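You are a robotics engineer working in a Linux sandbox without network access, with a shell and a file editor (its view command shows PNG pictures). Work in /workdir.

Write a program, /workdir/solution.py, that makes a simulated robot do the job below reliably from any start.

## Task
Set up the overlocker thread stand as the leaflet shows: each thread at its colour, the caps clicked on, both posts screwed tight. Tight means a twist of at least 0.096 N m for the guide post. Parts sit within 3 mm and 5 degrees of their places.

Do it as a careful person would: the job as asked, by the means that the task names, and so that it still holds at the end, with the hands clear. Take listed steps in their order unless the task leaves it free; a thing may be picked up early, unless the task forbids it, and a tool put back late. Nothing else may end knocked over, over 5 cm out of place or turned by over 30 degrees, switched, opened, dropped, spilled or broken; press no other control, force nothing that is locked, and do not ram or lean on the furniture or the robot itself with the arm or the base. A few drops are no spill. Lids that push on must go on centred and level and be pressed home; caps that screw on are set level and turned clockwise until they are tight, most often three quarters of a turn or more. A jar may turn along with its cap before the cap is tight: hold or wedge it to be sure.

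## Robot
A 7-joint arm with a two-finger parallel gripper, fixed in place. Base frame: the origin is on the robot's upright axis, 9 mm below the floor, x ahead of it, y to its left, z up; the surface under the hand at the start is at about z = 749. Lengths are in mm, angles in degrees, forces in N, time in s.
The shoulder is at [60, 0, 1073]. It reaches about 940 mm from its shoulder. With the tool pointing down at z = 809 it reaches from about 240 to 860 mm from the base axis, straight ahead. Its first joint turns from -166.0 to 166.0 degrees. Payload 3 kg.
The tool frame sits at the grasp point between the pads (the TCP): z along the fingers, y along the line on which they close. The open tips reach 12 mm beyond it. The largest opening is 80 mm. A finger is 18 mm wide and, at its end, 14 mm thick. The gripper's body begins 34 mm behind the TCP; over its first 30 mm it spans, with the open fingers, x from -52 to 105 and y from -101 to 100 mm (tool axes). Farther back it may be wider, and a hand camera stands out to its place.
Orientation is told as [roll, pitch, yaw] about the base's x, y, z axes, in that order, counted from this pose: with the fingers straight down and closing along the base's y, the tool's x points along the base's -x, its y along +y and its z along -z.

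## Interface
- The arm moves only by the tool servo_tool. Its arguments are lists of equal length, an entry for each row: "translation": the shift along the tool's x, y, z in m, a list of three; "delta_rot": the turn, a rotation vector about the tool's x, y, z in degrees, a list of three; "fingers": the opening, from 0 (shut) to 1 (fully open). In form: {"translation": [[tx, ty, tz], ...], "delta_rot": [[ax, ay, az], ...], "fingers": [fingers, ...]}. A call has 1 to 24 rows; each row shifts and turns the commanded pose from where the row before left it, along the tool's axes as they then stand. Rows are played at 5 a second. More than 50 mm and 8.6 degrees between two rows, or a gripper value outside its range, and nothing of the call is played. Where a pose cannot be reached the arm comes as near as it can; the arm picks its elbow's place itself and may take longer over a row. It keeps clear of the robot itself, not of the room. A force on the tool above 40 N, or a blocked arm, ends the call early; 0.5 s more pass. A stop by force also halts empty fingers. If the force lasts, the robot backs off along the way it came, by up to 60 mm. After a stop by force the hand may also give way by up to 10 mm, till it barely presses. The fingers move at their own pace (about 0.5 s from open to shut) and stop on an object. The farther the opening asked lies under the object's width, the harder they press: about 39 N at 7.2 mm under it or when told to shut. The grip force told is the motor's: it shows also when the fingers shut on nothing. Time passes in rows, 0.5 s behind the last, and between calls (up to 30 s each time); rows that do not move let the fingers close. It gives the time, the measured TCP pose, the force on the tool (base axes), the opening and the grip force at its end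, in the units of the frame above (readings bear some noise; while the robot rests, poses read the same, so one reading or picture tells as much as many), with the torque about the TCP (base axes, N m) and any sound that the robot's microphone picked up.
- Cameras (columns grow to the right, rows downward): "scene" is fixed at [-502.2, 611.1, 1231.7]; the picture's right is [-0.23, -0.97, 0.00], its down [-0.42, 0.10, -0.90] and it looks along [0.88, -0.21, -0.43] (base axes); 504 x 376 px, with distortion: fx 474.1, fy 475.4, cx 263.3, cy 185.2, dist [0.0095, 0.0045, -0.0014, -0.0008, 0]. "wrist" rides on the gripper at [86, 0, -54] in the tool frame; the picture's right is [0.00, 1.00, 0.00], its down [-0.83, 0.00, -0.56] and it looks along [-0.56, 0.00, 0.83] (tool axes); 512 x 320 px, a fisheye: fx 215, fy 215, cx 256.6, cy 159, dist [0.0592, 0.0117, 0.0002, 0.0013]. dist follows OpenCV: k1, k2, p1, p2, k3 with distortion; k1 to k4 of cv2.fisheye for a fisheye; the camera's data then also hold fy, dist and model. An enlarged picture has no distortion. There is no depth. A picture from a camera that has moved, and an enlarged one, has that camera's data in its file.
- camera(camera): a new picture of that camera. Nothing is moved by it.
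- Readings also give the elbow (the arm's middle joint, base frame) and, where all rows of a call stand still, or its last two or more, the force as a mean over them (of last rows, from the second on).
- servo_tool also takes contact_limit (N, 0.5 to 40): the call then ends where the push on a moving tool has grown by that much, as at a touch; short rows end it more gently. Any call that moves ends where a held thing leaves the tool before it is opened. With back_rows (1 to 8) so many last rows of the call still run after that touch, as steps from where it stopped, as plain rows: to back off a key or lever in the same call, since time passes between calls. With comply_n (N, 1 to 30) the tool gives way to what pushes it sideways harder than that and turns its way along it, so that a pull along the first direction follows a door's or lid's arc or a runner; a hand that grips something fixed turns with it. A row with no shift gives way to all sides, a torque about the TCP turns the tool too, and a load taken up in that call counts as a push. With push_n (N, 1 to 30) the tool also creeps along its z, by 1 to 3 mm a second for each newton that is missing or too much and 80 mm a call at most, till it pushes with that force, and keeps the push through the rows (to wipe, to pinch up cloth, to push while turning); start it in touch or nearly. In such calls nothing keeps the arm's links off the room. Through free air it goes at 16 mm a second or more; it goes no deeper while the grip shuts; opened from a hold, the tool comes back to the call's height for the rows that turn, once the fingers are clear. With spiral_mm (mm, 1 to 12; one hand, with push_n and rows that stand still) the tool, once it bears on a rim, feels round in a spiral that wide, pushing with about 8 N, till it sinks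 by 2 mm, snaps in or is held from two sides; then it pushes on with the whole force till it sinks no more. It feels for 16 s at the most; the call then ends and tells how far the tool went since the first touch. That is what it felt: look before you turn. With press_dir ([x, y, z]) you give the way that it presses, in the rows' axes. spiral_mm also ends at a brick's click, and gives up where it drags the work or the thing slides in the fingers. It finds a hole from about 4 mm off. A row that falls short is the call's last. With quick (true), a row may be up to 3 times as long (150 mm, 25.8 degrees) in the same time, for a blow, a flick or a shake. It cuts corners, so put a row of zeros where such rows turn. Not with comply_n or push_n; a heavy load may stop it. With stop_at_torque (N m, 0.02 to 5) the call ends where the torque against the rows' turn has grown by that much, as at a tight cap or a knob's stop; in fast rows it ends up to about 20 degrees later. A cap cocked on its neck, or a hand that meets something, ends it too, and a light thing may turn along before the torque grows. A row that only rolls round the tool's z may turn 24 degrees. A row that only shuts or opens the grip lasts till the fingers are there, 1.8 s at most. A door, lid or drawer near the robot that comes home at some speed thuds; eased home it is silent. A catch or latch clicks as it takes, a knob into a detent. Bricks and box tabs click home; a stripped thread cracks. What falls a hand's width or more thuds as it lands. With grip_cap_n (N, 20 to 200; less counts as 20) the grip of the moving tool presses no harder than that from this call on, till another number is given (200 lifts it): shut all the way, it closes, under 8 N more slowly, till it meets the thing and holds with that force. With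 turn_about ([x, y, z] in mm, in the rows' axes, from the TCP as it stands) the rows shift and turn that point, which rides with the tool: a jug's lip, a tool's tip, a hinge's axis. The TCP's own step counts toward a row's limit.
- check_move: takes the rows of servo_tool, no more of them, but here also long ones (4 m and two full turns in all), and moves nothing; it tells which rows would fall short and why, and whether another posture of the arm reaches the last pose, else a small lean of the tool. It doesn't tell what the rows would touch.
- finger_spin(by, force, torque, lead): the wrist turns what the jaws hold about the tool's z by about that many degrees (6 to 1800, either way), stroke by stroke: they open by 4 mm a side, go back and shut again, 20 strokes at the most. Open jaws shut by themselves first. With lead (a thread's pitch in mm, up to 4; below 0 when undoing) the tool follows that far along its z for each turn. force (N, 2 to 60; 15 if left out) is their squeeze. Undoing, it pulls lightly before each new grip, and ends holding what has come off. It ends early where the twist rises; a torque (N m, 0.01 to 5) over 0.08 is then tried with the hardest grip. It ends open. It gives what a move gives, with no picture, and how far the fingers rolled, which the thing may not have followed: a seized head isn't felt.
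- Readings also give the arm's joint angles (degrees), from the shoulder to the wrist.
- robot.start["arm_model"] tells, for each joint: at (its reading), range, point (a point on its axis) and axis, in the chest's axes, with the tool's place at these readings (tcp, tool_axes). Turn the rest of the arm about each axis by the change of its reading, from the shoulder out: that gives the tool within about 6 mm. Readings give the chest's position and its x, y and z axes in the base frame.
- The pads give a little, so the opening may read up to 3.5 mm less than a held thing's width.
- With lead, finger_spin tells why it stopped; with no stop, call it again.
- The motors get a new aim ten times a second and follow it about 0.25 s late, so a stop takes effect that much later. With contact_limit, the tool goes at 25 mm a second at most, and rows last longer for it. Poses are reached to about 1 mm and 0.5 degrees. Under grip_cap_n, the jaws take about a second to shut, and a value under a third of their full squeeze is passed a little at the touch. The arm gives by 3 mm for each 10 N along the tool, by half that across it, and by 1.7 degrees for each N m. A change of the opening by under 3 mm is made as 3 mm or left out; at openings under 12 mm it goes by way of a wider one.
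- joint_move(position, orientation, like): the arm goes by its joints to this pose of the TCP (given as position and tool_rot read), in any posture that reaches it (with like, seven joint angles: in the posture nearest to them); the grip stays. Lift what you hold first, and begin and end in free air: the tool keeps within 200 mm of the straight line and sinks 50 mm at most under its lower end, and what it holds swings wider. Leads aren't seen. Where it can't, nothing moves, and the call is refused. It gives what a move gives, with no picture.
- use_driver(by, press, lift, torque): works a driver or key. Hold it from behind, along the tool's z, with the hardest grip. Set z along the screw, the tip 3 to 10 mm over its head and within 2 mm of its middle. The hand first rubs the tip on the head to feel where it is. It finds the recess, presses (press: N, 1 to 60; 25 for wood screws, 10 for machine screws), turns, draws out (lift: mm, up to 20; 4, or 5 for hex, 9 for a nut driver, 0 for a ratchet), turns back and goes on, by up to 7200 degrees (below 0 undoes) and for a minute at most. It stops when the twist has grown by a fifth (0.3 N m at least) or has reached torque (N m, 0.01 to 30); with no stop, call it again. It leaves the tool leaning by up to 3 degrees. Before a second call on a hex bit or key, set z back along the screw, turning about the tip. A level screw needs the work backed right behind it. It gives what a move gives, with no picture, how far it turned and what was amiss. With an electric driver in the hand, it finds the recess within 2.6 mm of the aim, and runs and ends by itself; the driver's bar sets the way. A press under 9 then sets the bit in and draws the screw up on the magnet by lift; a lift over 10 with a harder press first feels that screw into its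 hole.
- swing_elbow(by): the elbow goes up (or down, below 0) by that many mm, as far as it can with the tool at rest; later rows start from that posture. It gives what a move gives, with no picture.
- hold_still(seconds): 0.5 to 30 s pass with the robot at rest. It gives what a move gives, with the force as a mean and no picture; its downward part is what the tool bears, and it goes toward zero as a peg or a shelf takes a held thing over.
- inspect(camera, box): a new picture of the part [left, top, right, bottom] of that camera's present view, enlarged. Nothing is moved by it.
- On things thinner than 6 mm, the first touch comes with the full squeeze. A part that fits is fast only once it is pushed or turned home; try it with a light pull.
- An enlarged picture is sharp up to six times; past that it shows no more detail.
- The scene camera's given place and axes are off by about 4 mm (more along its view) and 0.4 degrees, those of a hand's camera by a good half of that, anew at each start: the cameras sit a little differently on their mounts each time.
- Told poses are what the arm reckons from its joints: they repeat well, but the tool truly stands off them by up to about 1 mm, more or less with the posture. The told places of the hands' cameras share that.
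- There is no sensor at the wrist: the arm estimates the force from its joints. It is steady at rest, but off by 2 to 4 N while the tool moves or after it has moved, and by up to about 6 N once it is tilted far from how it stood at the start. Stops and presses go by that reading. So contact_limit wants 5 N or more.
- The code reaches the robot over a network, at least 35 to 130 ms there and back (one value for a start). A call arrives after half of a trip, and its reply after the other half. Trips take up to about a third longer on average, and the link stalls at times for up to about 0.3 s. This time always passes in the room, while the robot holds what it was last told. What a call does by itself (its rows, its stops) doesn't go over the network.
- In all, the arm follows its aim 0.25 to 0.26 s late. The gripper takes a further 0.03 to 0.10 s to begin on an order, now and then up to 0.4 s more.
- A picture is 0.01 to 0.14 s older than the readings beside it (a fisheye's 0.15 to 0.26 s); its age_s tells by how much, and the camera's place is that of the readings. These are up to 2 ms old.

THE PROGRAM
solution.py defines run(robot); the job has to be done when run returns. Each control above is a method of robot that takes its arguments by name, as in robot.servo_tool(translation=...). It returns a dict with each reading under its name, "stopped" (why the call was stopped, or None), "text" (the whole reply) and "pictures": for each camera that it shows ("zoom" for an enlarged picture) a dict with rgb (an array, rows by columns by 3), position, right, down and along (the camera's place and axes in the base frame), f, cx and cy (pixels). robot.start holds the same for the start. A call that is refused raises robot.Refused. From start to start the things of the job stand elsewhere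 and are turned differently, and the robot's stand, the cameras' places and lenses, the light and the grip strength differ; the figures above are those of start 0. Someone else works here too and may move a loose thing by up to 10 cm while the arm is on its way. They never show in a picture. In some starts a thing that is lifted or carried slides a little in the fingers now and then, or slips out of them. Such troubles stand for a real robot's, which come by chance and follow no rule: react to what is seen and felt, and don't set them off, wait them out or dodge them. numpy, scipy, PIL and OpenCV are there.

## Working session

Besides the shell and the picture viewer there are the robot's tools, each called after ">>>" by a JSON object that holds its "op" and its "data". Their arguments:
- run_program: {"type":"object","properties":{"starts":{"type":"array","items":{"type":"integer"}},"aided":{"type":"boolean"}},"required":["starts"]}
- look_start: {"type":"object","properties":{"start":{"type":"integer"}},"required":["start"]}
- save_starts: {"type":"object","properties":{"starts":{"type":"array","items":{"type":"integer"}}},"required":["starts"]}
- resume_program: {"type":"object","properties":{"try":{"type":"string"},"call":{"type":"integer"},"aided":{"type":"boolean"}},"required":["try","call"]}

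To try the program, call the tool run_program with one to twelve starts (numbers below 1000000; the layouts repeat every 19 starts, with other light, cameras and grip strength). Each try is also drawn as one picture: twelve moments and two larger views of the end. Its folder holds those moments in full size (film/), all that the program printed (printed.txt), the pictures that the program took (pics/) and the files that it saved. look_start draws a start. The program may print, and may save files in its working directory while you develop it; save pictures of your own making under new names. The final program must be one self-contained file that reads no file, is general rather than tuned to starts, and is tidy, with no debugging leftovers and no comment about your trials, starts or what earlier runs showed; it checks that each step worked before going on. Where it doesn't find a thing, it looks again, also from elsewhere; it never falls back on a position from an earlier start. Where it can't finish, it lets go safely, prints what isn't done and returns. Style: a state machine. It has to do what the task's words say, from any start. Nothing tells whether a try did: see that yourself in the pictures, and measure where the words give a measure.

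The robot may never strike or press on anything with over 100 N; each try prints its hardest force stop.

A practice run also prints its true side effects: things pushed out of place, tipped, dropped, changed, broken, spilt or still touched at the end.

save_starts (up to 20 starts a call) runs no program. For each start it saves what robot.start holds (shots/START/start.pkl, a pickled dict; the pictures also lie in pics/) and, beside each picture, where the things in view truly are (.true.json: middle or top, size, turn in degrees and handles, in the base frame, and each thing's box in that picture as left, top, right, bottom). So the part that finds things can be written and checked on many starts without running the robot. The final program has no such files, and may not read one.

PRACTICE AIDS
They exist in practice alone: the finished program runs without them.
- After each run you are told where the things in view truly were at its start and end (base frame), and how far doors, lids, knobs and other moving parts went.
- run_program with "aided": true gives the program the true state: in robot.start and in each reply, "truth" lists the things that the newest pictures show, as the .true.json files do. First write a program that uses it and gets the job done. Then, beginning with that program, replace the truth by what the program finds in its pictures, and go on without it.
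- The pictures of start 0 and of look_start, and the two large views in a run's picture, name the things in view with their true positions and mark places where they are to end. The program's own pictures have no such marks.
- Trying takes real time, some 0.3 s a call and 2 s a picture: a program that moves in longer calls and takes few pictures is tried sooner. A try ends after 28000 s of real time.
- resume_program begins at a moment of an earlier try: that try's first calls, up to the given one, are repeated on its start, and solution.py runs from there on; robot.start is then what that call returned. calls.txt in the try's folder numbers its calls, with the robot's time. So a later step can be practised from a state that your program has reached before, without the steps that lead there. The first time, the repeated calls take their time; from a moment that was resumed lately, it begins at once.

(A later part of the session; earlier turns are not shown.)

```bash
cd /workdir && cat src/h_job.py
```

```text
# ---------------------------------------------------------------- the job

HOVER = 22.0            # how far above its pin a held part waits
SURVEY_HEIGHT = 340.0
SURVEY = ((510, 45, 6), (720, -40, 7))
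WIDER_SURVEY = ((420, 60, 6), (610, -68, 9), (770, 52, 8))
DETOUR = 60.0           # what it costs to put a part down and take it anew
CLICK_FORCE = 33.0
TIGHT, TWIST = 0.096, 0.16
PITCH = 1.0


class GiveUp(Exception):
    """The job cannot be finished."""


class Job:
    """A state machine: each state is a method that returns the next one."""

    def __init__(self, robot):
        self.robot = robot
        self.arm = Arm(robot)
        self.model = self.arm.model
        self.world = World()
        self.part = self.seat = None    # what is being fitted where; no seat: it is only moved
        self.grasp = None               # how the hand holds it, while it does
        self.origin = None              # where it was taken from
        self.aim = self.arm.pose        # where the hand was last sent
        self.previous = None            # the state that was last run to its end
        self.setbacks = self.reviews = 0

    def run(self):
        state = self.find_foot
        try:
            while state:
                try:
                    state, self.previous = state(), state
                except (Setback, self.robot.Refused) as trouble:
                    print(f"{state.__name__}: {trouble}")
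                    if isinstance(trouble, Blocked):
                        self.world.shunned.append(self.aim)
                    self.count_setback()
                    state = self.recover
        except GiveUp as reason:
            print(f"Stopping: {reason}.")
        self.leave()

    def count_setback(self):
        self.setbacks += 1
        if self.part:
            self.part.setbacks += 1
        if self.setbacks > 120 or self.part and self.part.setbacks > 30:
            raise GiveUp("too many attempts failed")

    # ------------------------------------------------------------ moving and looking

    def planner(self, *but, seat=None):
        """A planner that minds everything but some parts and a seat's own pin."""
        points = self.world.obstacles(*but)
        if seat:
            points = points[norm((points - self.home(seat)[:3, 3])[:, :2], axis=1) > 4]
        return Planner(self.model, self.world, points)

    def held_part(self):
        return self.part if self.grasp else None

    def effort(self, part, *removed):
        """How hard it is to take a part, if some others were out of the way."""
        return cheapest(self.planner(part, *removed).picks(part.kind, part.pose)).cost

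    def best_route(self, moves):
        """The way to take the current part that leads on best, and the seat if it leads there."""
        part, seat = self.part, self.seat
        routes = [(move.cost + DETOUR + 2 * rest + abs(tip - rest) + lean / 2, move, (tip, rest))
                  for move in moves for tip, rest in part.kind.landings()
                  for lean in [abs(abs(move.grasp.pitch) - tip)] if lean < STEEPEST]
        if seat:
            planner = self.planner(part, seat=seat)
            routes += [(move.cost + planner.onto_seat(part.kind, self.home(seat), move.grasp).cost,
                        move, None) for move in moves if abs(move.grasp.pitch) < STEEPEST]
        planner = self.planner(part)
        for cost, move, landing in sorted(routes, key=lambda route: route[0]):
            if not landing and cost < np.inf:
                return move, seat
            if landing and planner.onto_table(part, move.grasp, *landing).cost < np.inf:
                return move, None
        raise Setback(f"there is nowhere to put the {part.kind.name}")

    def home(self, seat):
        return self.world.foot @ seat.local

    def onto_seat(self, grasp):
        planner = self.planner(self.part, seat=self.seat)
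        return planner.onto_seat(self.part.kind, self.home(self.seat), grasp)

    def travel(self, goal, rest=4):
        """Goes over whatever lies between to a pose; a held part is carried slowly and low."""
        arm, self.aim = self.arm, goal
        planner = self.planner(self.held_part())
        skin = np.vstack([BODY_SKIN, box_skin(finger_boxes(max(arm.gap, arm.opening)), 8)])
        way = [arm.pose] + arm.line(arm.pose, goal, 16)
        if self.grasp:
            skin, pace = np.vstack([skin, apply(self.grasp.held, self.part.kind.shape.skin)]), 26
            heights = planner.crossing(way, skin, self.world.table + 32)
            steps = np.arange(len(way))
            heights = (heights - 20 * np.abs(steps - steps[:, None])).max(1)
        else:
            floor, pace = 25 if norm((goal - arm.pose)[:2, 3]) < 150 else 215, 40
            top = planner.crossing(way, skin, self.world.table + floor).max()
            way = arm.pose, goal
            heights = [max(top, height_of(pose)) for pose in way]
        arm.move(*map(at_height, way, heights), pace=pace)
        arm.lift_elbow()
        snug = planner.relief.depth(apply(goal, skin), 8)
        if snug > 0:
            arm.move(shift(snug * EZ) @ goal, pace=pace, rest=2)
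            if arm.probe(goal):
                raise Blocked("something is in the way")
        arm.move(goal, pace=pace, rest=rest)

    def unwind(self):
        """Sorts the joints out high over the table, if they have wound up."""
        arm = self.arm
        if arm.wound:
            aloft = shift(60 * EZ) @ self.station(self.model.outward(self.world.foot[:3, 3]), 480)
            arm.climb(height_of(aloft))
            arm.play(arm.line(arm.pose, frame(arm.pose, aloft[:3, 3]), 30))
            arm.unwind(aloft)

    def station(self, side, radius):
        """A pose high over the table that looks outward along a bearing."""
        place = self.model.shoulder + radius * heading(side)
        return at_height(self.model.join(place, np.zeros(3), 0), self.world.table + SURVEY_HEIGHT)

    def stations(self, rings):
        """Stations on arcs about the robot, each given by radius, half its sweep and a count."""
        middle, zone = self.model.outward(self.world.foot[:3, 3]), self.world.zone
        tools = [self.station(middle + side, radius)
                 for radius, half, count in rings for side in np.linspace(-half, half, count)]
        return [tool for tool in tools if not zone or zone.holds(apply(tool, BODY_SKIN))]

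    def viewpoints(self, shape, pose, others, distances, count=2):
        """Clear poses from which the camera sees a thing well, from different sides."""
        middle, planner = apply(pose, shape.middle), self.planner(self.held_part())
        choices = list(itertools.product(distances, range(-80, 181, 43), (-8, -22, -36)))
        tools = np.array([self.arm.viewpoint(middle, *choice) for choice in choices])
        eyes = (tools @ self.arm.mount)[:, :3, 3]
        costs = planner.costs(tools, WIDE, self.world.table + 110)
        costs += norm(eyes - middle, axis=1) / 12
        for k in np.flatnonzero(np.isfinite(costs)):
            points = apply(pose, shape.outline(apply(inv(pose), eyes[k]))[0][::3])
            costs[k] += 60 * hidden(points, eyes[k], others).mean()
        spins, spin = np.array(choices)[:, 1], self.model.split(self.arm.pose)[1]
        for _ in range(count):
            k = (costs + np.abs(spins - spin) / 15).argmin()
            if np.isfinite(costs[k]):
                yield tools[k]
            spin = spins[k]
            costs += [4 * max(32 - angle(eye - middle, eyes[k] - middle), 0) for eye in eyes]

    def close_views(self, part):
        """Close and wide pictures of a part from two sides."""
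        shape, close, wide = part.kind.shape, [], []
        nearest = max(200, 2.6 * shape.reach)
        for tool in self.viewpoints(shape, part.pose, self.world.things(part),
                                    (nearest, nearest + 45, nearest + 90, nearest + 160)):
            self.travel(tool)
            close.append(self.arm.zoom(apply(part.pose, shape.skin), 10))
            wide.append(self.arm.inspect())
        return close, wide

    def track_foot(self, views, spread=4):
        """Fits the foot anew near where it was; tells whether it is still there."""
        score, pose = fit_foot(self.world.foot, views, spread, self.world.things()[1:],
                               slack=(3, 3, 0.3, 0.01, 0.01, 1))
        if score > 0.5:
            self.world.place_foot(pose)
        return score > 0.5

    def track_held(self, needed=True):
        """Finds how the part lies in the fingers now."""
        arm, shape, before = self.arm, self.part.kind.shape, self.grasp.held
        if arm.gap < 0.5 * self.grasp.width:
            raise Setback(f"the {self.part.kind.name} is no longer in the fingers")
        best = 0, before
        step = min(60 / shape.reach, 4)
        for margin, pitches, slide in ((14, (0,), 3), (45, np.arange(-32, 33, step), 16)):
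            view = arm.zoom(apply(arm.pose @ before, shape.skin), margin)
            starts = snap(shape, [arm.pose @ turn(a * EY) @ before for a in pitches], [view],
                          grid(slide, 1.0, arm.pose[:3, 0], arm.pose[:3, 2]), 1.0)
            for start, coarse in itertools.product([arm.pose @ before] + starts[:4], ((), (3, 2))):
                pose = fit(shape, start, [view], coarse + FINEST, IN_FINGERS, pivot=arm.pose)
                best = max(best, (support(shape, pose, [view], least=0.1), inv(arm.pose) @ pose),
                           key=lambda item: item[0])
            if best[0] > 0.75:
                break
        if best[0] > 0.45:
            self.grasp = self.grasp._replace(held=best[1])
        elif needed:
            raise Setback(f"the {self.part.kind.name} does not show in the fingers")
        self.part.pose = arm.pose @ self.grasp.held

    def over_seat(self, rise, offset=(0, 0, 0)):
        """The tool pose that holds the part square over its seat, some mm above it."""
        home, now = self.home(self.seat), self.arm.pose @ self.grasp.held
        if len(self.part.kind.turns) > 1:
            home = frame(swing(now[:3, 2], home[:3, 2]) @ now[:3, :3], home[:3, 3])
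        return shift(offset) @ home @ shift(rise * EZ) @ inv(self.grasp.held)

    def rise(self):
        """How far the held part is above its seat."""
        return height_of(self.arm.pose @ self.grasp.held) - height_of(self.home(self.seat))

    def close_on(self, move):
        """Comes down on the current part, checks that it is still there, and grips it."""
        arm, part, shape = self.arm, self.part, self.part.kind.shape
        planner, skin = self.planner(part), apply(part.pose, shape.skin)
        gaps = [move.grasp.width + slack for slack in (8, 12 + 40 * abs(move.tool[2, 1]))]
        fingers = apply(move.tool, box_skin(finger_boxes(gaps[1]), 4))
        arm.opening = min(gaps[int(planner.relief.depth(fingers, 3) <= 0)], WIDE)
        self.travel(shift((skin[:, 2].max() - fingers[:, 2].min() + 10) * EZ) @ move.tool)
        others, views = self.world.things(part), [arm.zoom(skin, 10)]
        pose = fit(shape, part.pose, views, COARSE[1:], (2, 2, 0.3, 0.3, 0.3, 0.3), others)
        if support(shape, pose, views, others, least=0.1) < 0.45:
            raise Setback(f"the {part.kind.name} is not where it was")
        tool, part.pose = pose @ inv(part.pose) @ move.tool, pose
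        arm.move(at_height(tool, height_of(arm.pose)))
        if arm.probe(tool, pace=2.5):
            raise Blocked("the fingers met something on their way down")
        arm.grip(0, rows=4)
        if not -9 < arm.gap - move.grasp.width < 4:
            raise Setback(f"the fingers closed to {arm.gap:.0f} mm, not on the {part.kind.name}")
        held = inv(arm.pose) @ tool @ move.grasp.held
        self.grasp = move.grasp._replace(held=held, width=arm.gap + 1)

    def let_go(self):
        """Opens the fingers a little and draws the hand up off the part."""
        arm, part = self.arm, self.part
        if self.grasp:
            part.pose, self.grasp = arm.pose @ self.grasp.held, None
            arm.grip(arm.gap + 7, rows=5)
        swept = np.vstack([box_skin(finger_boxes(gap), 4) for gap in np.linspace(0, WIDE, 4)])
        rise = self.planner().relief.depth(apply(arm.pose, swept), 10)
        arm.move(shift(max(rise, 10) * EZ) @ arm.pose, pace=12)
        arm.opening = WIDE

    # ------------------------------------------------------------ states: finding things

    def find_foot(self):
        """Looks over the table for the foot, starting where the scene camera is aimed."""
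        arm, world = self.arm, self.world
        scene = self.robot.start["pictures"]["scene"]
        eye, along = np.array(scene["position"]), np.array(scene["along"])
        middle = self.model.outward(eye + along * (world.table + 60 - eye[2]) / along[2])
        arm.move(at_height(arm.pose, world.table + SURVEY_HEIGHT))
        for radius, side in itertools.product((520, 400, 640), (0, -20, 20, -38, 38)):
            arm.move(self.station(middle + side, radius), rest=4)
            world.foot = find_foot_in(arm.inspect(), world.table)
            if world.foot is not None:
                return self.calibrate
        raise GiveUp("the foot is nowhere to be seen")

    def calibrate(self):
        """Sees the foot from all round, which tells how the camera sits on the hand."""
        arm, world, fits = self.arm, self.world, []
        for far, spin, tip in ((350, 0, 0), (320, -80, 0), (330, 0, -14), (310, 20, 22),
                               (320, 90, 0), (340, 170, -15), (340, 170, 15)):
            tool = arm.viewpoint(apply(world.foot, 20 * EZ), far, spin, tip)
            if self.model.solve([tool]).room[0] > 5:
                arm.move(tool, rest=4)
                view = arm.zoom(apply(world.foot, FOOT.skin))
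                fits.append((view, *fit_foot(world.foot, [view], 12)))
        least = 0.8 * max([0.7] + [score for _, score, _ in fits])
        sightings = [(view, pose) for view, score, pose in fits if score > least]
        if len(sightings) < 3:
            raise Setback("the foot did not show from enough sides")
        mount, foot, misfit = calibrate(MOUNT, world.foot, sightings)
        if misfit > 0.5 or angle(foot[:3, 2], EZ) > 1:
            raise Setback("the views of the foot disagree")
        arm.mount, world.foot, world.table = mount, foot, height_of(foot) - PLATE
        plate = [view.sample(view.rgb, apply(pose, grid(50, 10, 2 * EX)))
                 for view, pose in sightings]
        arm.cast = np.median(colour_ratios(np.vstack(plate)), 0)
        return self.survey

    def survey(self):
        """Takes pairs of pictures over the whole table and maps what is on it."""
        arm, world, pairs = self.arm, self.world, []
        arm.move(at_height(arm.pose, world.table + SURVEY_HEIGHT))
        for station in self.stations(SURVEY):
            arm.move(station, rest=4)
            first = arm.inspect()
            arm.move(station @ shift(30 * EY), rest=4)
< truncated 27 characters >irst, arm.inspect()))
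        cloud = np.vstack([stereo_points(*pair) for pair in pairs])
        views = [first for first, _ in pairs]
        world.leaflet = find_leaflet(cloud, world.table)
        world.find_lost(views, Zone((self.model.shoulder, 1100)), fallen=False)
        world.clutter = find_clutter(cloud, world.table, world.things())
        world.spots = find_spots(sum(pairs, ()), world.table, world.things())
        parts = np.vstack([apply(pose, shape.skin[::9]) for shape, pose in world.things()
                           if shape is not LEAFLET])
        world.zone = Zone((self.model.shoulder, 330), (parts, 140), (world.spots[0], 40))
        world.top = Zone((parts, TILE), (world.spots[0], TILE))
        return self.choose

    def search(self):
        """Looks for lost parts where they were last, then over the whole table and beyond."""
        world = self.world
        places = [at_height(shift(part.hint), world.table)
                  for part in world.lost() if part.hint is not None]
        rounds = [self.viewpoints(CAP, place, world.things(), (340, 400), 3) for place in places]
        for tools in rounds + [self.stations(SURVEY), self.stations(WIDER_SURVEY)]:
            if not world.lost():
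                break
            views = []
            for tool in tools:
                self.unwind()
                with contextlib.suppress(Blocked):
                    self.travel(tool)
                    views.append(self.arm.inspect())
            self.track_foot(best_views(FOOT, world.foot, views, world.things()[1:]), 15)
            world.recheck(views)
            world.find_lost(views, world.top)
        if world.lost():
            raise GiveUp(f"the {world.lost()[0].kind.name} is nowhere to be seen")
        return self.choose

    def refind_foot(self):
        """Looks for the foot from above after it did not show where it was."""
        world = self.world
        fitted = [(part.kind.shape, part.seat.local) for part in world.parts if part.seat]
        sightings = []
        for tool in self.viewpoints(FOOT, world.foot, world.things(self.part)[1:], (390, 440), 5):
            self.travel(at_height(tool, max(height_of(tool), world.table + SURVEY_HEIGHT + 40)))
            view = self.arm.inspect()
            pose = find_foot_in(view, world.table, fitted)
            sightings += [(view, pose)] * (pose is not None)
            if len(sightings) == 2:
                break
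        if not sightings:
            raise Setback("the foot does not show")
        world.place_foot(at_height(sightings[0][1], world.table + PLATE))
        self.track_foot([view for view, _ in sightings])
        return self.carry if self.grasp else self.choose

    # ------------------------------------------------------------ states: taking a part

    def choose(self):
        """Picks the next seat in the leaflet's order and the part that is easiest to take."""
        world = self.world
        self.unwind()
        if world.lost():
            return self.search
        seats = next(filter(None, ([s for s in step if not s.done] for step in world.steps)), None)
        if not seats:
            return self.review
        for seat in seats:
            if seat.part:
                self.part, self.seat = seat.part, seat
                return self.verify
        parts = [part for part in world.loose() if any(part.kind is seat.kind for seat in seats)]
        self.part = min(list(filter(world.on_foot, parts)) or parts, key=lambda part: (
            min(self.effort(part), 500) + 30 * part.setbacks + 100 * (part.pose[2, 2] < 0.7)))
        self.seat = next(seat for seat in seats if seat.kind is self.part.kind)
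        return self.look

    def look(self):
        """Measures the current part from close by, and checks that its neighbours stay put."""
        world, part = self.world, self.part
        close, wide = self.close_views(part)
        score, pose = part.kind.settle(part.pose, close, world.things(part))
        seen = score > 0.65 and part.kind.shape.lowest(pose) > world.table - 5
        if seen:
            part.pose, part.hint = pose, None
        else:
            part.lose()
        world.recheck(wide, part)
        if not world.lost():
            return self.pick
        self.count_setback()
        world.find_lost(wide, Zone((pose[:3, 3], 3 * TILE)))
        return self.pick if seen and not world.lost() else self.choose

    def pick(self):
        """Takes the part with a grasp that suits its seat, or one that helps to right it."""
        moves = self.planner(self.part).picks(self.part.kind, self.part.pose)
        if not moves:
            return self.make_room
        move, self.seat = self.best_route(moves)
        self.close_on(move)
        self.origin = self.arm.pose
        self.arm.move(shift(30 * EZ) @ self.arm.pose, pace=10)
        return self.carry if self.seat else self.set_down

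    def make_room(self):
        """Turns to a neighbour that hinders taking the current part, or coaxes the part out."""
        part = self.part
        self.count_setback()
        near = {other: self.effort(other) for other in self.world.loose()
                if other is not part and norm((other.pose - part.pose)[:3, 3]) < 260}
        movable = [other for other in near if near[other] < np.inf]
        if self.effort(part, *movable) == np.inf:
            return self.coax
        for count in itertools.count(1):
            efforts = {group: self.effort(part, *group) + sum(map(near.get, group))
                       for group in itertools.combinations(movable, count)}
            if min(efforts.values()) < np.inf:
                self.part, self.seat = min(efforts, key=efforts.get)[0], None
                return self.look

    def coax(self):
        """Rolls, drags or pushes a part away from what keeps the fingers from getting round it."""
        arm, part = self.arm, self.part
        plan = self.planner(part).way_out(part.kind, part.pose)
        if not plan:
            raise Setback(f"the hand cannot get at the {part.kind.name}")
        move, way, on_top = plan
        self.world.shunned.append(move.tool)
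        arm.grip(0)
        self.travel(shift(25 * EZ) @ move.tool)
        if arm.probe(shift(-8 * on_top * EZ) @ move.tool, limit=5, pace=2) != on_top:
            raise Setback(f"the {part.kind.name} is not where it was")
        start = shift(-2 * on_top * EZ) @ arm.pose
        arm.move(start, shift((move.goal - move.tool)[:3, 3]) @ start, pace=3, rest=3)
        part.pose = shift(0.85 * STROKE * way) @ part.pose
        arm.nudge(6 * EZ)
        self.let_go()
        return self.look

    def set_down(self):
        """Puts the held part on a bare spot, upright if the grasp allows, to take it anew."""
        arm, part = self.arm, self.part
        arm.move(arm.pose, rest=3)
        self.track_held(needed=False)
        planner = self.planner(part)
        for landing in part.kind.landings():
            move = planner.onto_table(part, self.grasp, *landing)
            if move.cost < np.inf:
                break
        goal = move.goal if move.cost < np.inf else self.origin @ self.grasp.held
        self.travel(shift(28 * EZ) @ goal @ inv(self.grasp.held))
        before = self.grasp.held
        self.track_held(needed=False)
        tool = goal @ inv(frame(swing(before[:3, 2], self.grasp.held[:3, 2]) @ before[:3, :3],
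                                self.grasp.held[:3, 3]))
        arm.move(shift(20 * EZ) @ tool, pace=10, rest=2)
        if arm.probe(shift(-4 * EZ) @ tool, limit=5, pace=2):
            arm.nudge(0.5 * EZ)
        self.let_go()
        self.count_setback()
        return self.choose

    # ------------------------------------------------------------ states: fitting a part

    def carry(self):
        """Brings the held part over its seat and measures both in the same pose of the hand."""
        arm, world, kind = self.arm, self.world, self.part.kind
        for _ in range(4):
            move = self.onto_seat(self.grasp)
            if move.cost == np.inf:
                return self.set_down
            self.travel(shift((kind.entry + HOVER - kind.drop) * EZ) @ move.tool)
            pitch = self.grasp.held[:3, 2]
            self.track_held()
            if angle(pitch, self.grasp.held[:3, 2]) < 4:
                break
        view = arm.zoom(apply(world.foot, FOOT.skin))
        unseen = visible_outline(FOOT, world.foot, view, world.things()[1:])[2] < 0.15
        if unseen or self.track_foot([view]) or self.previous == self.refind_foot:
            return self.insert
        self.count_setback()
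        return self.refind_foot

    def insert(self):
        """Lowers the part onto its pin, feeling about for the hole if it stands on the tip."""
        arm, kind, seat = self.arm, self.part.kind, self.seat
        arm.heard = ""
        across = unit(arm.pose[:3, 1] * [1, 1, 0])
        for x, y in ((0, 0), (0, 0), (1, 0), (-1, 0), (0, 1), (0, -1), (2.2, 0), (-2.2, 0)):
            offset = x * np.cross(across, EZ) + y * across
            arm.move(self.over_seat(kind.entry + 12, offset), pace=10, rest=3)
            self.track_held()
            arm.move(self.over_seat(kind.entry + 3, offset), pace=10, rest=2)
            arm.probe(self.over_seat(kind.entry - 6, offset), limit=14, pace=2)
            if self.rise() < kind.entry - 3.5:
                break
        else:
            raise Blocked(f"the {kind.name} does not find its pin")
        if self.rise() > kind.drop + 16:
            arm.probe(self.over_seat(kind.drop + 10), limit=9)
        arm.probe(self.over_seat(kind.drop - 2), limit=9, pace=2)
        if self.rise() > kind.engaged:
            arm.probe(self.over_seat(kind.drop - 2), limit=14, pace=3)
        if self.rise() > kind.engaged:
            raise Setback(f"the {kind.name} does not go onto its pin")
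        seat.fill(self.part)
        seat.fast = kind.fastening is None or kind.fastening == "press" and "snap" in arm.heard
        in_line = angle(arm.pose[:3, 2], -EZ) < 1.5 and norm(self.grasp.held[:2, 3]) < 3
        if kind.fastening == "screw" and in_line:
            return self.screw
        self.let_go()
        return self.verify

    def verify(self):
        """Checks by eye that the part sits on its seat, and has it fastened if it is due."""
        part, seat = self.part, self.seat
        part.pose = self.home(seat)
        close, wide = self.close_views(part)
        tracked = self.track_foot(wide)
        rise = self.world.rise_on(seat, close)
        if rise is None:
            self.count_setback()
            if not tracked and part.setbacks % 3:
                return self.refind_foot
            seat.empty()
            return self.look
        seat.done = seat.fast and rise < 2
        return self.choose if seat.done else getattr(self, part.kind.fastening)

    def press(self):
        """Pushes the cap home with the shut fingertips until it clicks."""
        arm, seat = self.arm, self.seat
        poke = Grasp(inv(frame(DOWN, (CAP.height + FINGERTIP) * EZ)), 0, 0, 0)
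        move = self.onto_seat(poke)
        if move.cost == np.inf:
            raise Setback("there is no room to press the cap")
        arm.grip(0)
        self.travel(shift(26 * EZ) @ move.tool, rest=3)
        arm.heard, idle, pushed = "", arm.force[2], 0
        arm.probe(shift(-4 * EZ) @ move.tool, pace=3)
        while "snap" not in arm.heard and arm.force[2] - idle < CLICK_FORCE and pushed < 20:
            pushed += 1.5
            if arm.nudge(-1.5 * EZ):
                break
        seat.fast = "snap" in arm.heard or arm.force[2] - idle >= CLICK_FORCE
        arm.nudge((pushed + 8) * EZ)
        self.let_go()
        if not seat.fast:
            raise Setback("the cap did not click")
        return self.verify

    def screw(self):
        """Turns the post down its stud until it withstands the twist, twice in a row."""
        arm, part, seat = self.arm, self.part, self.seat
        if not self.grasp:
            grasp = part.kind.grasp(part.kind.grips[0], 0)
            move = self.planner(part, seat=seat).onto_seat(part.kind, part.pose, grasp)
            if move.cost == np.inf:
                raise Setback("there is no room to turn the post")
            self.close_on(move)
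        part.pose, self.grasp = self.home(seat), None
        for _ in range(5):
            rolled, stopped = arm.spin(1800, torque=TWIST, lead=PITCH)
            reached = [float(twist) for twist in re.findall(r"([\d.]+) N m", stopped)]
            seat.fast = rolled < 20 and ("rose to the torque" in stopped
                                         or max(reached, default=0) > 1.3 * TIGHT)
            if seat.fast:
                break
        self.let_go()
        if not seat.fast:
            raise Setback("the post did not come tight")
        return self.verify

    # ------------------------------------------------------------ states: mending and ending

    def recover(self):
        """Gets the hand clear after a setback and takes up the work from what is true now."""
        arm, world, part = self.arm, self.world, self.part
        arm.play([arm.pose] * 3)
        if self.grasp and arm.gap < 0.5 * self.grasp.width:
            part.pose, self.grasp = arm.pose @ self.grasp.held, None
            part.lose()
        if not self.grasp:
            arm.grip(max(arm.opening, arm.gap + 7))
        arm.climb(world.table + 260)
        if self.grasp:
            self.unwind()
            return self.carry if self.seat and part.setbacks % 3 else self.set_down
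        arm.opening = WIDE
        return self.choose if world.spots else self.find_foot

    def review(self):
        """Looks the finished stand over and goes back to whatever is out of place."""
        world, views = self.world, []
        self.reviews += 1
        for tool in self.viewpoints(FOOT, shift(40 * EZ) @ world.foot, [], (330, 390), 3):
            self.travel(tool)
            views.append(self.arm.inspect())
        self.track_foot(views)
        for seat in sum(world.steps[1:], []):
            rise = world.rise_on(seat, views)
            seat.done = self.reviews > 1 or rise is not None and rise < 2.5
        return None if all(seat.done for seat in world.seats) else self.choose

    def leave(self):
        """Puts down what the hand still holds, lifts it clear and reports."""
        arm = self.arm
        try:
            if self.grasp:
                self.travel(shift(30 * EZ) @ self.origin)
                arm.probe(self.origin)
                self.let_go()
            arm.climb(self.world.table + SURVEY_HEIGHT)
        except (Setback, self.robot.Refused) as trouble:
            print(f"The hand could not be drawn clear: {trouble}")
        undone = [seat.kind.name for seat in self.world.seats if not seat.done]
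        print("Not done: " + ", ".join(undone) if undone else "The thread stand is set up.")


def run(robot):
    Job(robot).run()
```

```bash
cd /workdir && cat src/d_search.py
```

```text
def edge_maps(view, spread):
    """For eight directions, how much of an edge facing that way lies within spread pixels."""
    if ("edges", spread) not in view.cache:
        gx, gy = GRAIN * np.array(view.gradients(1.0))
        xx, xy, yy = (gx * gx).sum(2), (gx * gy).sum(2), (gy * gy).sum(2)
        disc = cv2.getStructuringElement(cv2.MORPH_ELLIPSE, (2 * spread - 1,) * 2)
        maps = []
        for x, y, _ in heading(22.5 * np.arange(8)).astype(np.float32):
            across = np.maximum(xx * x * x + 2 * xy * x * y + yy * y * y, 0)
            along = np.maximum(xx + yy - across, 0)
            edge = np.maximum(np.sqrt(across) - 1.2 * np.sqrt(along) - 1, 0)
            edge /= cv2.dilate(edge, np.ones((5, 5))) + 2.5
            maps.append(cv2.GaussianBlur(cv2.dilate(edge, disc), (0, 0), 0.5 * spread))
        maps = np.array(maps) - 0.6 * np.mean(maps, 0)
        view.cache["edges", spread] = np.int8(maps * view.open_mask() / GRAIN)
    return view.cache["edges", spread]


def sweep(view, points, tangents, offsets, tolerance):
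    """Edge scores of an outline for each of the offsets by which it may be shifted."""
    spread = int(np.clip(round(tolerance * view.scale(points.mean(0))), 1, 6))
    maps = edge_maps(view, spread)
    along = view.project(points + 0.1 * tangents) - view.project(points)
    facing = np.rint(bearing(along.T) / 22.5 + 4).astype(int) % 8
    pixels = np.rint(view.project(offsets[:, None] + points)).astype(int)
    x = np.clip(pixels[..., 0], 0, maps.shape[2] - 1)
    y = np.clip(pixels[..., 1], 0, maps.shape[1] - 1)
    return GRAIN * maps[facing, y, x].mean(1)


def score_offsets(shape, pose, views, offsets, tolerance, others=()):
    total, count = np.zeros(len(offsets)), 0
    for view in views:
        points, tangents, share = visible_outline(shape, pose, view, others)
        if len(points) > 8:
            every = slice(None, None, max(1, len(points) // 50))
            total += share * sweep(view, points[every], tangents[every], offsets, tolerance)
        count += max(share, 0.5)
    return total / max(count, 0.5)


def snap(shape, poses, views, offsets, tolerance, others=()):
    """The poses, each at its best offset, best first."""
    found = []
    for pose in poses:
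        scores = score_offsets(shape, pose, views, offsets, tolerance, others)
        found.append((scores.max(), shift(offsets[scores.argmax()]) @ pose))
    return [pose for _, pose in sorted(found, key=lambda item: -item[0])]


def about_middle(shape, pose, vector):
    middle = apply(pose, shape.middle)
    return shift(middle) @ turn(vector) @ shift(-middle) @ pose


def resting(shape, place, tip, towards):
    """The pose of a shape that rests at a place with its z tipped towards a bearing."""
    axes = rot(towards * EZ) @ rot(tip * EY)
    origin = place - axes @ shape.middle * [1, 1, 0] - (shape.skin @ axes[2]).min() * EZ
    return frame(axes, origin)


def best_views(shape, pose, views, others, count=4):
    """The views that show a shape best, each from a side of its own."""
    middle = apply(pose, shape.middle)

    def worth(view):
        if not view.shows(apply(pose, shape.skin[::7])).any():
            return 0
        share = visible_outline(shape, pose, view, others)[2]
        return share ** 2 * view.f / norm(middle - view.eye) * (share > 0.25)

    chosen = []
    for value, view in sorted(((worth(view), view) for view in views), key=lambda item: -item[0]):
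        if value > 0 and all(angle(view.eye - middle, v.eye - middle) > 12 for v in chosen):
            chosen.append(view)
    return chosen[:count]


def brightness(view, pose, radius, height):
    """The median brightness on a ring about a thing's axis; NaN where it is out of view."""
    points = apply(pose, radius * heading(np.arange(0, 360, 30)) + height * EZ)
    colours = view.sample(view.rgb, points)
    return np.median(colours.mean(1)) if len(colours) else np.nan


def hole_depth(view, pose, height):
    """How much darker the middle of an end face is than the face."""
    return 1 - brightness(view, pose, 1.5, height) / (brightness(view, pose, 7.5, height) + 1)


def overlaps(shape, pose, others):
    """Whether a shape would share its space with one of the (shape, pose) pairs."""
    core = apply(pose, shape.core)
    return any(other.holds(apply(inv(at), core), 0).mean() > 0.1 for other, at in others
               if norm(apply(at, other.middle) - core[0]) < other.reach + 2 * shape.reach)


def fit_foot(pose, views, spread, others=(), slack=(10, 10, 10, 2, 2, 5)):
    """The foot's best fit within spread mm of a pose, as (support, pose)."""
    starts = [pose @ turn(a * EZ) for a in (0, -spread / 5, spread / 5)]
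    pose = snap(FOOT, starts, views, grid(spread, 1.5), 1.5, others)[0]
    pose = fit(FOOT, pose, views, COARSE[1:], np.minimum(slack, (10, 10, 10, 0.5, 0.5, 5)), others)
    pose = fit(FOOT, pose, views, FINE, slack, others)
    return support(FOOT, pose, views, others, least=0.1), pose


def find_foot_in(view, table, others=()):
    """The foot's pose by its row of coloured dots, or None."""
    for _, row, stretch in colour_rows(view, table + PLATE):
        row[:3, 3] = view.eye + (row[:3, 3] - view.eye) * stretch
        rough = row @ shift(-DOT_Y * EY)
        score, pose = fit_foot(rough, [view], 8, [(shape, rough @ at) for shape, at in others])
        if score > 0.55:
            return levelled(pose)
    return None


# ---------------------------------------------------------------- kinds of parts

TILE = 72.0
Grasp = collections.namedtuple("Grasp", "held width pitch cost")


class Kind:
    """A sort of part: how it rests, looks, is gripped and goes on its seat."""

    name, shape = "", None
    sure = 0.6                  # the least support of a sighting
    lying = 90.0                # its tilt when it lies on its side
    leans = (13, 23)            # its tilts when it stands on the edge of a board
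    rocks = ()                  # tilts from which it drops back onto its base
    grips = ()                  # where it is gripped from above, from the side, from below
    ends = ()                   # where else it may be gripped from the side
    turns = range(0, 360, 15)   # turns about its z that leave it the same
    entry = SPINDLE             # height over its seat at which it meets its pin
    engaged = 0.0               # height under which it is safely on that pin
    drop = 0.0                  # height at which it is let go
    proud = 2.0                 # height at which it may stand until it is fastened
    fastening = None

    def __init__(self):
        self.mirages = []       # poses at which a close look did not bear a sighting out

    def has_colour(self, pose, view):
        """Whether a picture shows this kind's colour, by default a grey, at a rough pose."""
        tints = view.sample(view.tint(), apply(pose, self.shape.core))
        return (norm(tints, axis=1) < 0.17).sum() >= 0.4 * len(tints)

    def looks_right(self, pose, view):
        """Whether a picture shows this kind's shades and holes at an exact pose."""
        return True

    def grasp(self, height, pitch, back=0, cost=0):
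        """A hold at a height, pitched about the closing line and drawn back along the fingers."""
        tool = frame(DOWN, height * EZ) @ turn(pitch * EY) @ shift(-back * EZ)
        x, y, z = apply(inv(tool), self.shape.skin).T
        return Grasp(inv(tool), 2 * y[(np.abs(x) < 9) & (z < 12)].max(), pitch, cost + 2 * back)

    def grasps(self):
        for pitch, back in itertools.product(range(-165, 181, 15), (0, 6, 10)):
            if back < 10 or 30 < abs(pitch) < 150:
                yield self.grasp(self.grips[(abs(pitch) > 60) + (abs(pitch) > 105)], pitch, back)
        for height, pitch in itertools.product(self.ends, (-120, -105, -90, -75, 75, 90, 105)):
            lever = abs(height - self.grips[1]) / self.shape.reach
            yield self.grasp(height, pitch, 6 if abs(pitch) == 90 else 8, 10 * lever)
        for side, back in itertools.product((-90, 90), (2, 6) * (self.shape.height < WIDE / 2)):
            endwise = frame(rot(side * EX), self.shape.middle) @ shift(-back * EZ)
            yield Grasp(inv(endwise), self.shape.height, 90, 16 + 2 * back)

    def landings(self):
        """The tilts at which it may be let go on the table, each with the tilt it then rests at."""
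        return ([(tip, 0) for tip in (0, *self.rocks)]
                + [(self.lying + more, self.lying) for more in (0, 18, 26)] + [(180, 180)])

    def rests(self, place, fallen):
        step = 30 if self.shape.reach < 30 else 15 if self.shape.reach < 60 else 6
        over = [(180, 0)] + [(self.lying, towards) for towards in range(0, 360, step)]
        return [resting(self.shape, place, *tilt) for tilt in [(0, 0)] + over * fallen]

    def variants(self, pose, sight):
        """Poses near one that was guessed along a line of sight, from which to start a fit."""
        if abs(pose[2, 2]) < 0.7:
            turns = [a * 50 / self.shape.reach * EZ for a in (-6, -3, 3, 6)]
            turns += [a * unit(np.cross(pose[:3, 2], sight)) for a in (-15, -10, -5, 5, 10, 15)]
        else:
            turns = [a * heading(b) for a in self.leans for b in np.arange(0, 360, 600 / a)]
            pose = about_middle(self.shape, pose,
                                rotvec(swing(pose[:3, 2], np.sign(pose[2, 2]) * EZ)))
        return [pose] + [about_middle(self.shape, pose, vector) for vector in turns]

    def guesses(self, view, tiles, fallen):
        """Rough poses in one picture as (score, pose)."""
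        offsets = grid(TILE / 2, 2.0)
        side = int(np.sqrt(len(offsets)))
        for place in tiles[view.shows(tiles[:, None] + grid(TILE, TILE / 2)).any(1)]:
            for pose in self.rests(place + 3 * EZ, fallen):
                points, tangents = self.shape.outline(apply(inv(pose), view.eye))
                every = slice(None, None, max(1, len(points) // 40))
                scores = sweep(view, apply(pose, points[every]), tangents[every] @ pose[:3, :3].T,
                               offsets, 2.0)
                tops = cv2.dilate(scores.reshape(side, side), np.ones((15, 15))).ravel()
                for k in np.flatnonzero((scores >= tops) & (scores > 0.2)):
                    yield scores[k], shift(offsets[k]) @ pose

    def settle(self, rough, views, others, sight=EZ, lift=3):
        """The best fit as (support, pose) near a rough pose, or higher on its line of sight."""
        views = best_views(self.shape, rough, views, others)
        best = 0.0, rough
        if not views:
            return best
        offsets = np.vstack([grid(6, 1.5) + z * sight / sight[2] for z in range(-3, lift + 1, 3)])
        starts = [rough] + self.variants(rough, sight)
        starts = snap(self.shape, starts, views, offsets, 1.5, others)
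        reverse = about_middle(self.shape, starts[0], 180 * starts[0][:3, 0])
        for start in [rough] + starts[:3] + [reverse] * bool(abs(reverse[2, 2]) < 0.7):
            pose = fit(self.shape, start, views, COARSE[1:], others=others)
            if abs(pose[2, 2]) < 0.7:
                slides = np.arange(-0.2, 0.2, 0.01)[:, None] * self.shape.reach * pose[:3, 2]
                pose = snap(self.shape, [pose], views, slides, 1.0, others)[0]
                pose = fit(self.shape, pose, views, COARSE[2:], others=others)
            score = support(self.shape, pose, views, others)
            if score > best[0] and np.mean(
                    [self.has_colour(pose, v) and self.looks_right(pose, v) for v in views]) >= 0.5:
                best = score, pose
        return best


class Centring(Kind):
    name, shape = "centring cone", CENTRING
    lying, rocks = 97.0, (15, 28, 38)
    grips = (27, 18, 10)
    engaged, drop = 95.0, 57.0

    def looks_right(self, pose, view):
        if angle(pose[:3, 2], view.eye - pose[:3, 3]) < 55 and hole_depth(view, pose, 36) < 0.15:
            return False
        return not brightness(view, pose, 7.5, 30) < 25


class Cap(Kind):
    name, shape = "cap", CAP
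    rocks = (15, 30, 43)
    grips = (15, 9.5, 4)
    entry, engaged, proud = SPINDLE - CAP_SEAT, 8.0, 13.0
    fastening = "press"

    def looks_right(self, pose, view):
        seen_from = angle(pose[:3, 2], view.eye - pose[:3, 3])
        if seen_from < 65 and abs(hole_depth(view, pose, 19)) > 0.12:
            return False
        if seen_from > 115 and hole_depth(view, pose, 0) < 0.08:
            return False
        face = brightness(view, pose, 7, 19 if seen_from < 90 else 0)
        return not (pose[2, 2] > 0.7 and face < 0.8 * brightness(view, pose, 26, 10))


class Thread(Kind):
    shape, sure = THREAD, 0.5
    lying, leans, rocks = 94.4, (8,), (10,)
    grips, ends = (77.5, 50, 22), (13, 25, 72, 83)
    engaged, drop = 25.0, 3.5

    def __init__(self, colour):
        super().__init__()
        self.colour = colour
        self.name = f"{colour} thread"

    def has_colour(self, pose, view):
        hits = view.sample(view.colour_mask(self.colour, 1.3), apply(pose, self.shape.core))
        return hits.sum() > 0.4 * len(hits)

    def guesses(self, view, tiles, fallen):
        table = tiles[0, 2]
        for place, width in view.blobs(self.colour, table + 40, (1.0,)):
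            if width > 25 and norm((tiles - place)[:, :2], axis=1).min() < TILE:
                place[2] = table + 2
                offsets = grid(min(width / 2 + 6, 70), 3.0)
                for pose in self.rests(place, True):
                    scores = score_offsets(self.shape, pose, [view], offsets, 3.0)
                    if scores.max() > 0.15:
                        yield scores.max(), shift(offsets[scores.argmax()]) @ pose


class Post(Kind):
    name, shape = "guide post", POST
    leans = ()
    grips, ends = (164, 100, 22), (20, 60, 130, 168)
    entry, engaged, proud = STUD, 7.0, 7.0
    fastening = "screw"

    def has_colour(self, pose, view):
        """Standing, the shaft mirrors the colours about it."""
        return abs(pose[2, 2]) > 0.7 or super().has_colour(pose, view)

    def looks_right(self, pose, view):
        grip, shaft = brightness(view, pose, 3, 158), brightness(view, pose, 3, 120)
        return not (grip > 90 or abs(pose[2, 2]) < 0.7 and shaft < 1.4 * grip)


class Bar(Kind):
    name, shape = "guide bar", BAR
    turns = (0,)
    entry, engaged = POST.height - POST_SHOULDER, 5.0

    def grasps(self):
        for side, pitch, back in itertools.product((0, 180), range(-30, 31, 15), (0, 6)):
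            tool = turn(side * EZ) @ frame(DOWN, (7 + back) * EZ) @ turn(pitch * EY)
            yield Grasp(inv(tool), 18.0, pitch, 2 * back)

    def variants(self, pose, sight):
        """Turns about the row of eyelets, which is what a guess has to go by."""
        row = apply(pose, (0, -STUD_Y, 6))
        slope = unit(np.cross(pose[:3, 0], sight))
        return [shift(row) @ turn(a * slope) @ turn(b * pose[:3, 0]) @ shift(-row) @ pose
                for a in range(-12, 13, 3) for b in (-10, -5, 0, 5, 10)]

    def guesses(self, view, tiles, fallen):
        table, offsets = tiles[0, 2], grid(4, 2.0)
        for height in (6, 13, 20) + (40, 60, 80, 100, 120, 140) * fallen:
            for _, row, _ in colour_rows(view, table + height):
                for roll in range(-60, 31, 10) if fallen else (0,):
                    pose = row @ turn(roll * EX) @ shift((0, STUD_Y, -6))
                    if height_of(pose) > table - 12:
                        scores = score_offsets(self.shape, pose, [view], offsets, 2.0)
                        yield scores.max(), shift(offsets[scores.argmax()]) @ pose


def detect(kind, views, tiles, others, wanted, fallen):
    """Up to wanted (support, pose) of a kind on some tiles of the table, besides known things."""
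    guesses = [(score, pose, view) for view in views
               for score, pose in kind.guesses(view.without(others * fallen), tiles, fallen)]
    guesses = sorted(guesses, key=lambda guess: -guess[0])[:1500]
    scores = np.array([score for score, _, _ in guesses])
    marks = np.array([apply(pose, kind.shape.middle) for _, pose, _ in guesses])
    axes = np.array([pose[:3, 2] for _, pose, _ in guesses])
    backed = [np.sort(np.append(scores[(norm(marks - mark, axis=1) < 9) & (axes @ axis > 0.99)],
                                0.15))[-2:].sum() for mark, axis in zip(marks, axes)]
    found, tried = [], []
    for k in np.argsort(-scores - backed):
        _, rough, view = guesses[k]
        certain = [(kind.shape, pose) for score, pose in found if score > 0.78]
        if len(tried) >= 12 + 4 * wanted + 16 * fallen or len(certain) >= wanted:
            break
        if (any(norm(marks[k] - marks[j]) < 10 and axes[k] @ axes[j] > 0.9 for j in tried)
                or overlaps(kind.shape, rough, others[1:] + certain)
                or not kind.has_colour(rough, view)):
            continue
        tried.append(k)
        score, pose = kind.settle(rough, views, others + certain, view.eye - marks[k],
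                                  lift=24 if fallen else 3)
        if 0.45 < score < 0.7:
            score, pose = kind.settle(pose, views, others + certain)
        low = kind.shape.lowest(pose) - tiles[0, 2]
        score -= 0.15 * sum(norm((pose - mirage)[:3, 3]) < 15 for mirage in kind.mirages)
        if (score > kind.sure - 0.08 * fallen and -7 < low < (150 if fallen else 24)
                and any(v.shows(apply(pose, kind.shape.middle)) for v in views)
                and not overlaps(kind.shape, pose, others)):
            found = sorted(found + [(score, pose)], key=lambda item: -item[0])
            found = [item for n, item in enumerate(found) if not overlaps(
                kind.shape, item[1], [(kind.shape, better) for _, better in found[:n]])]
    return found[:wanted]
```

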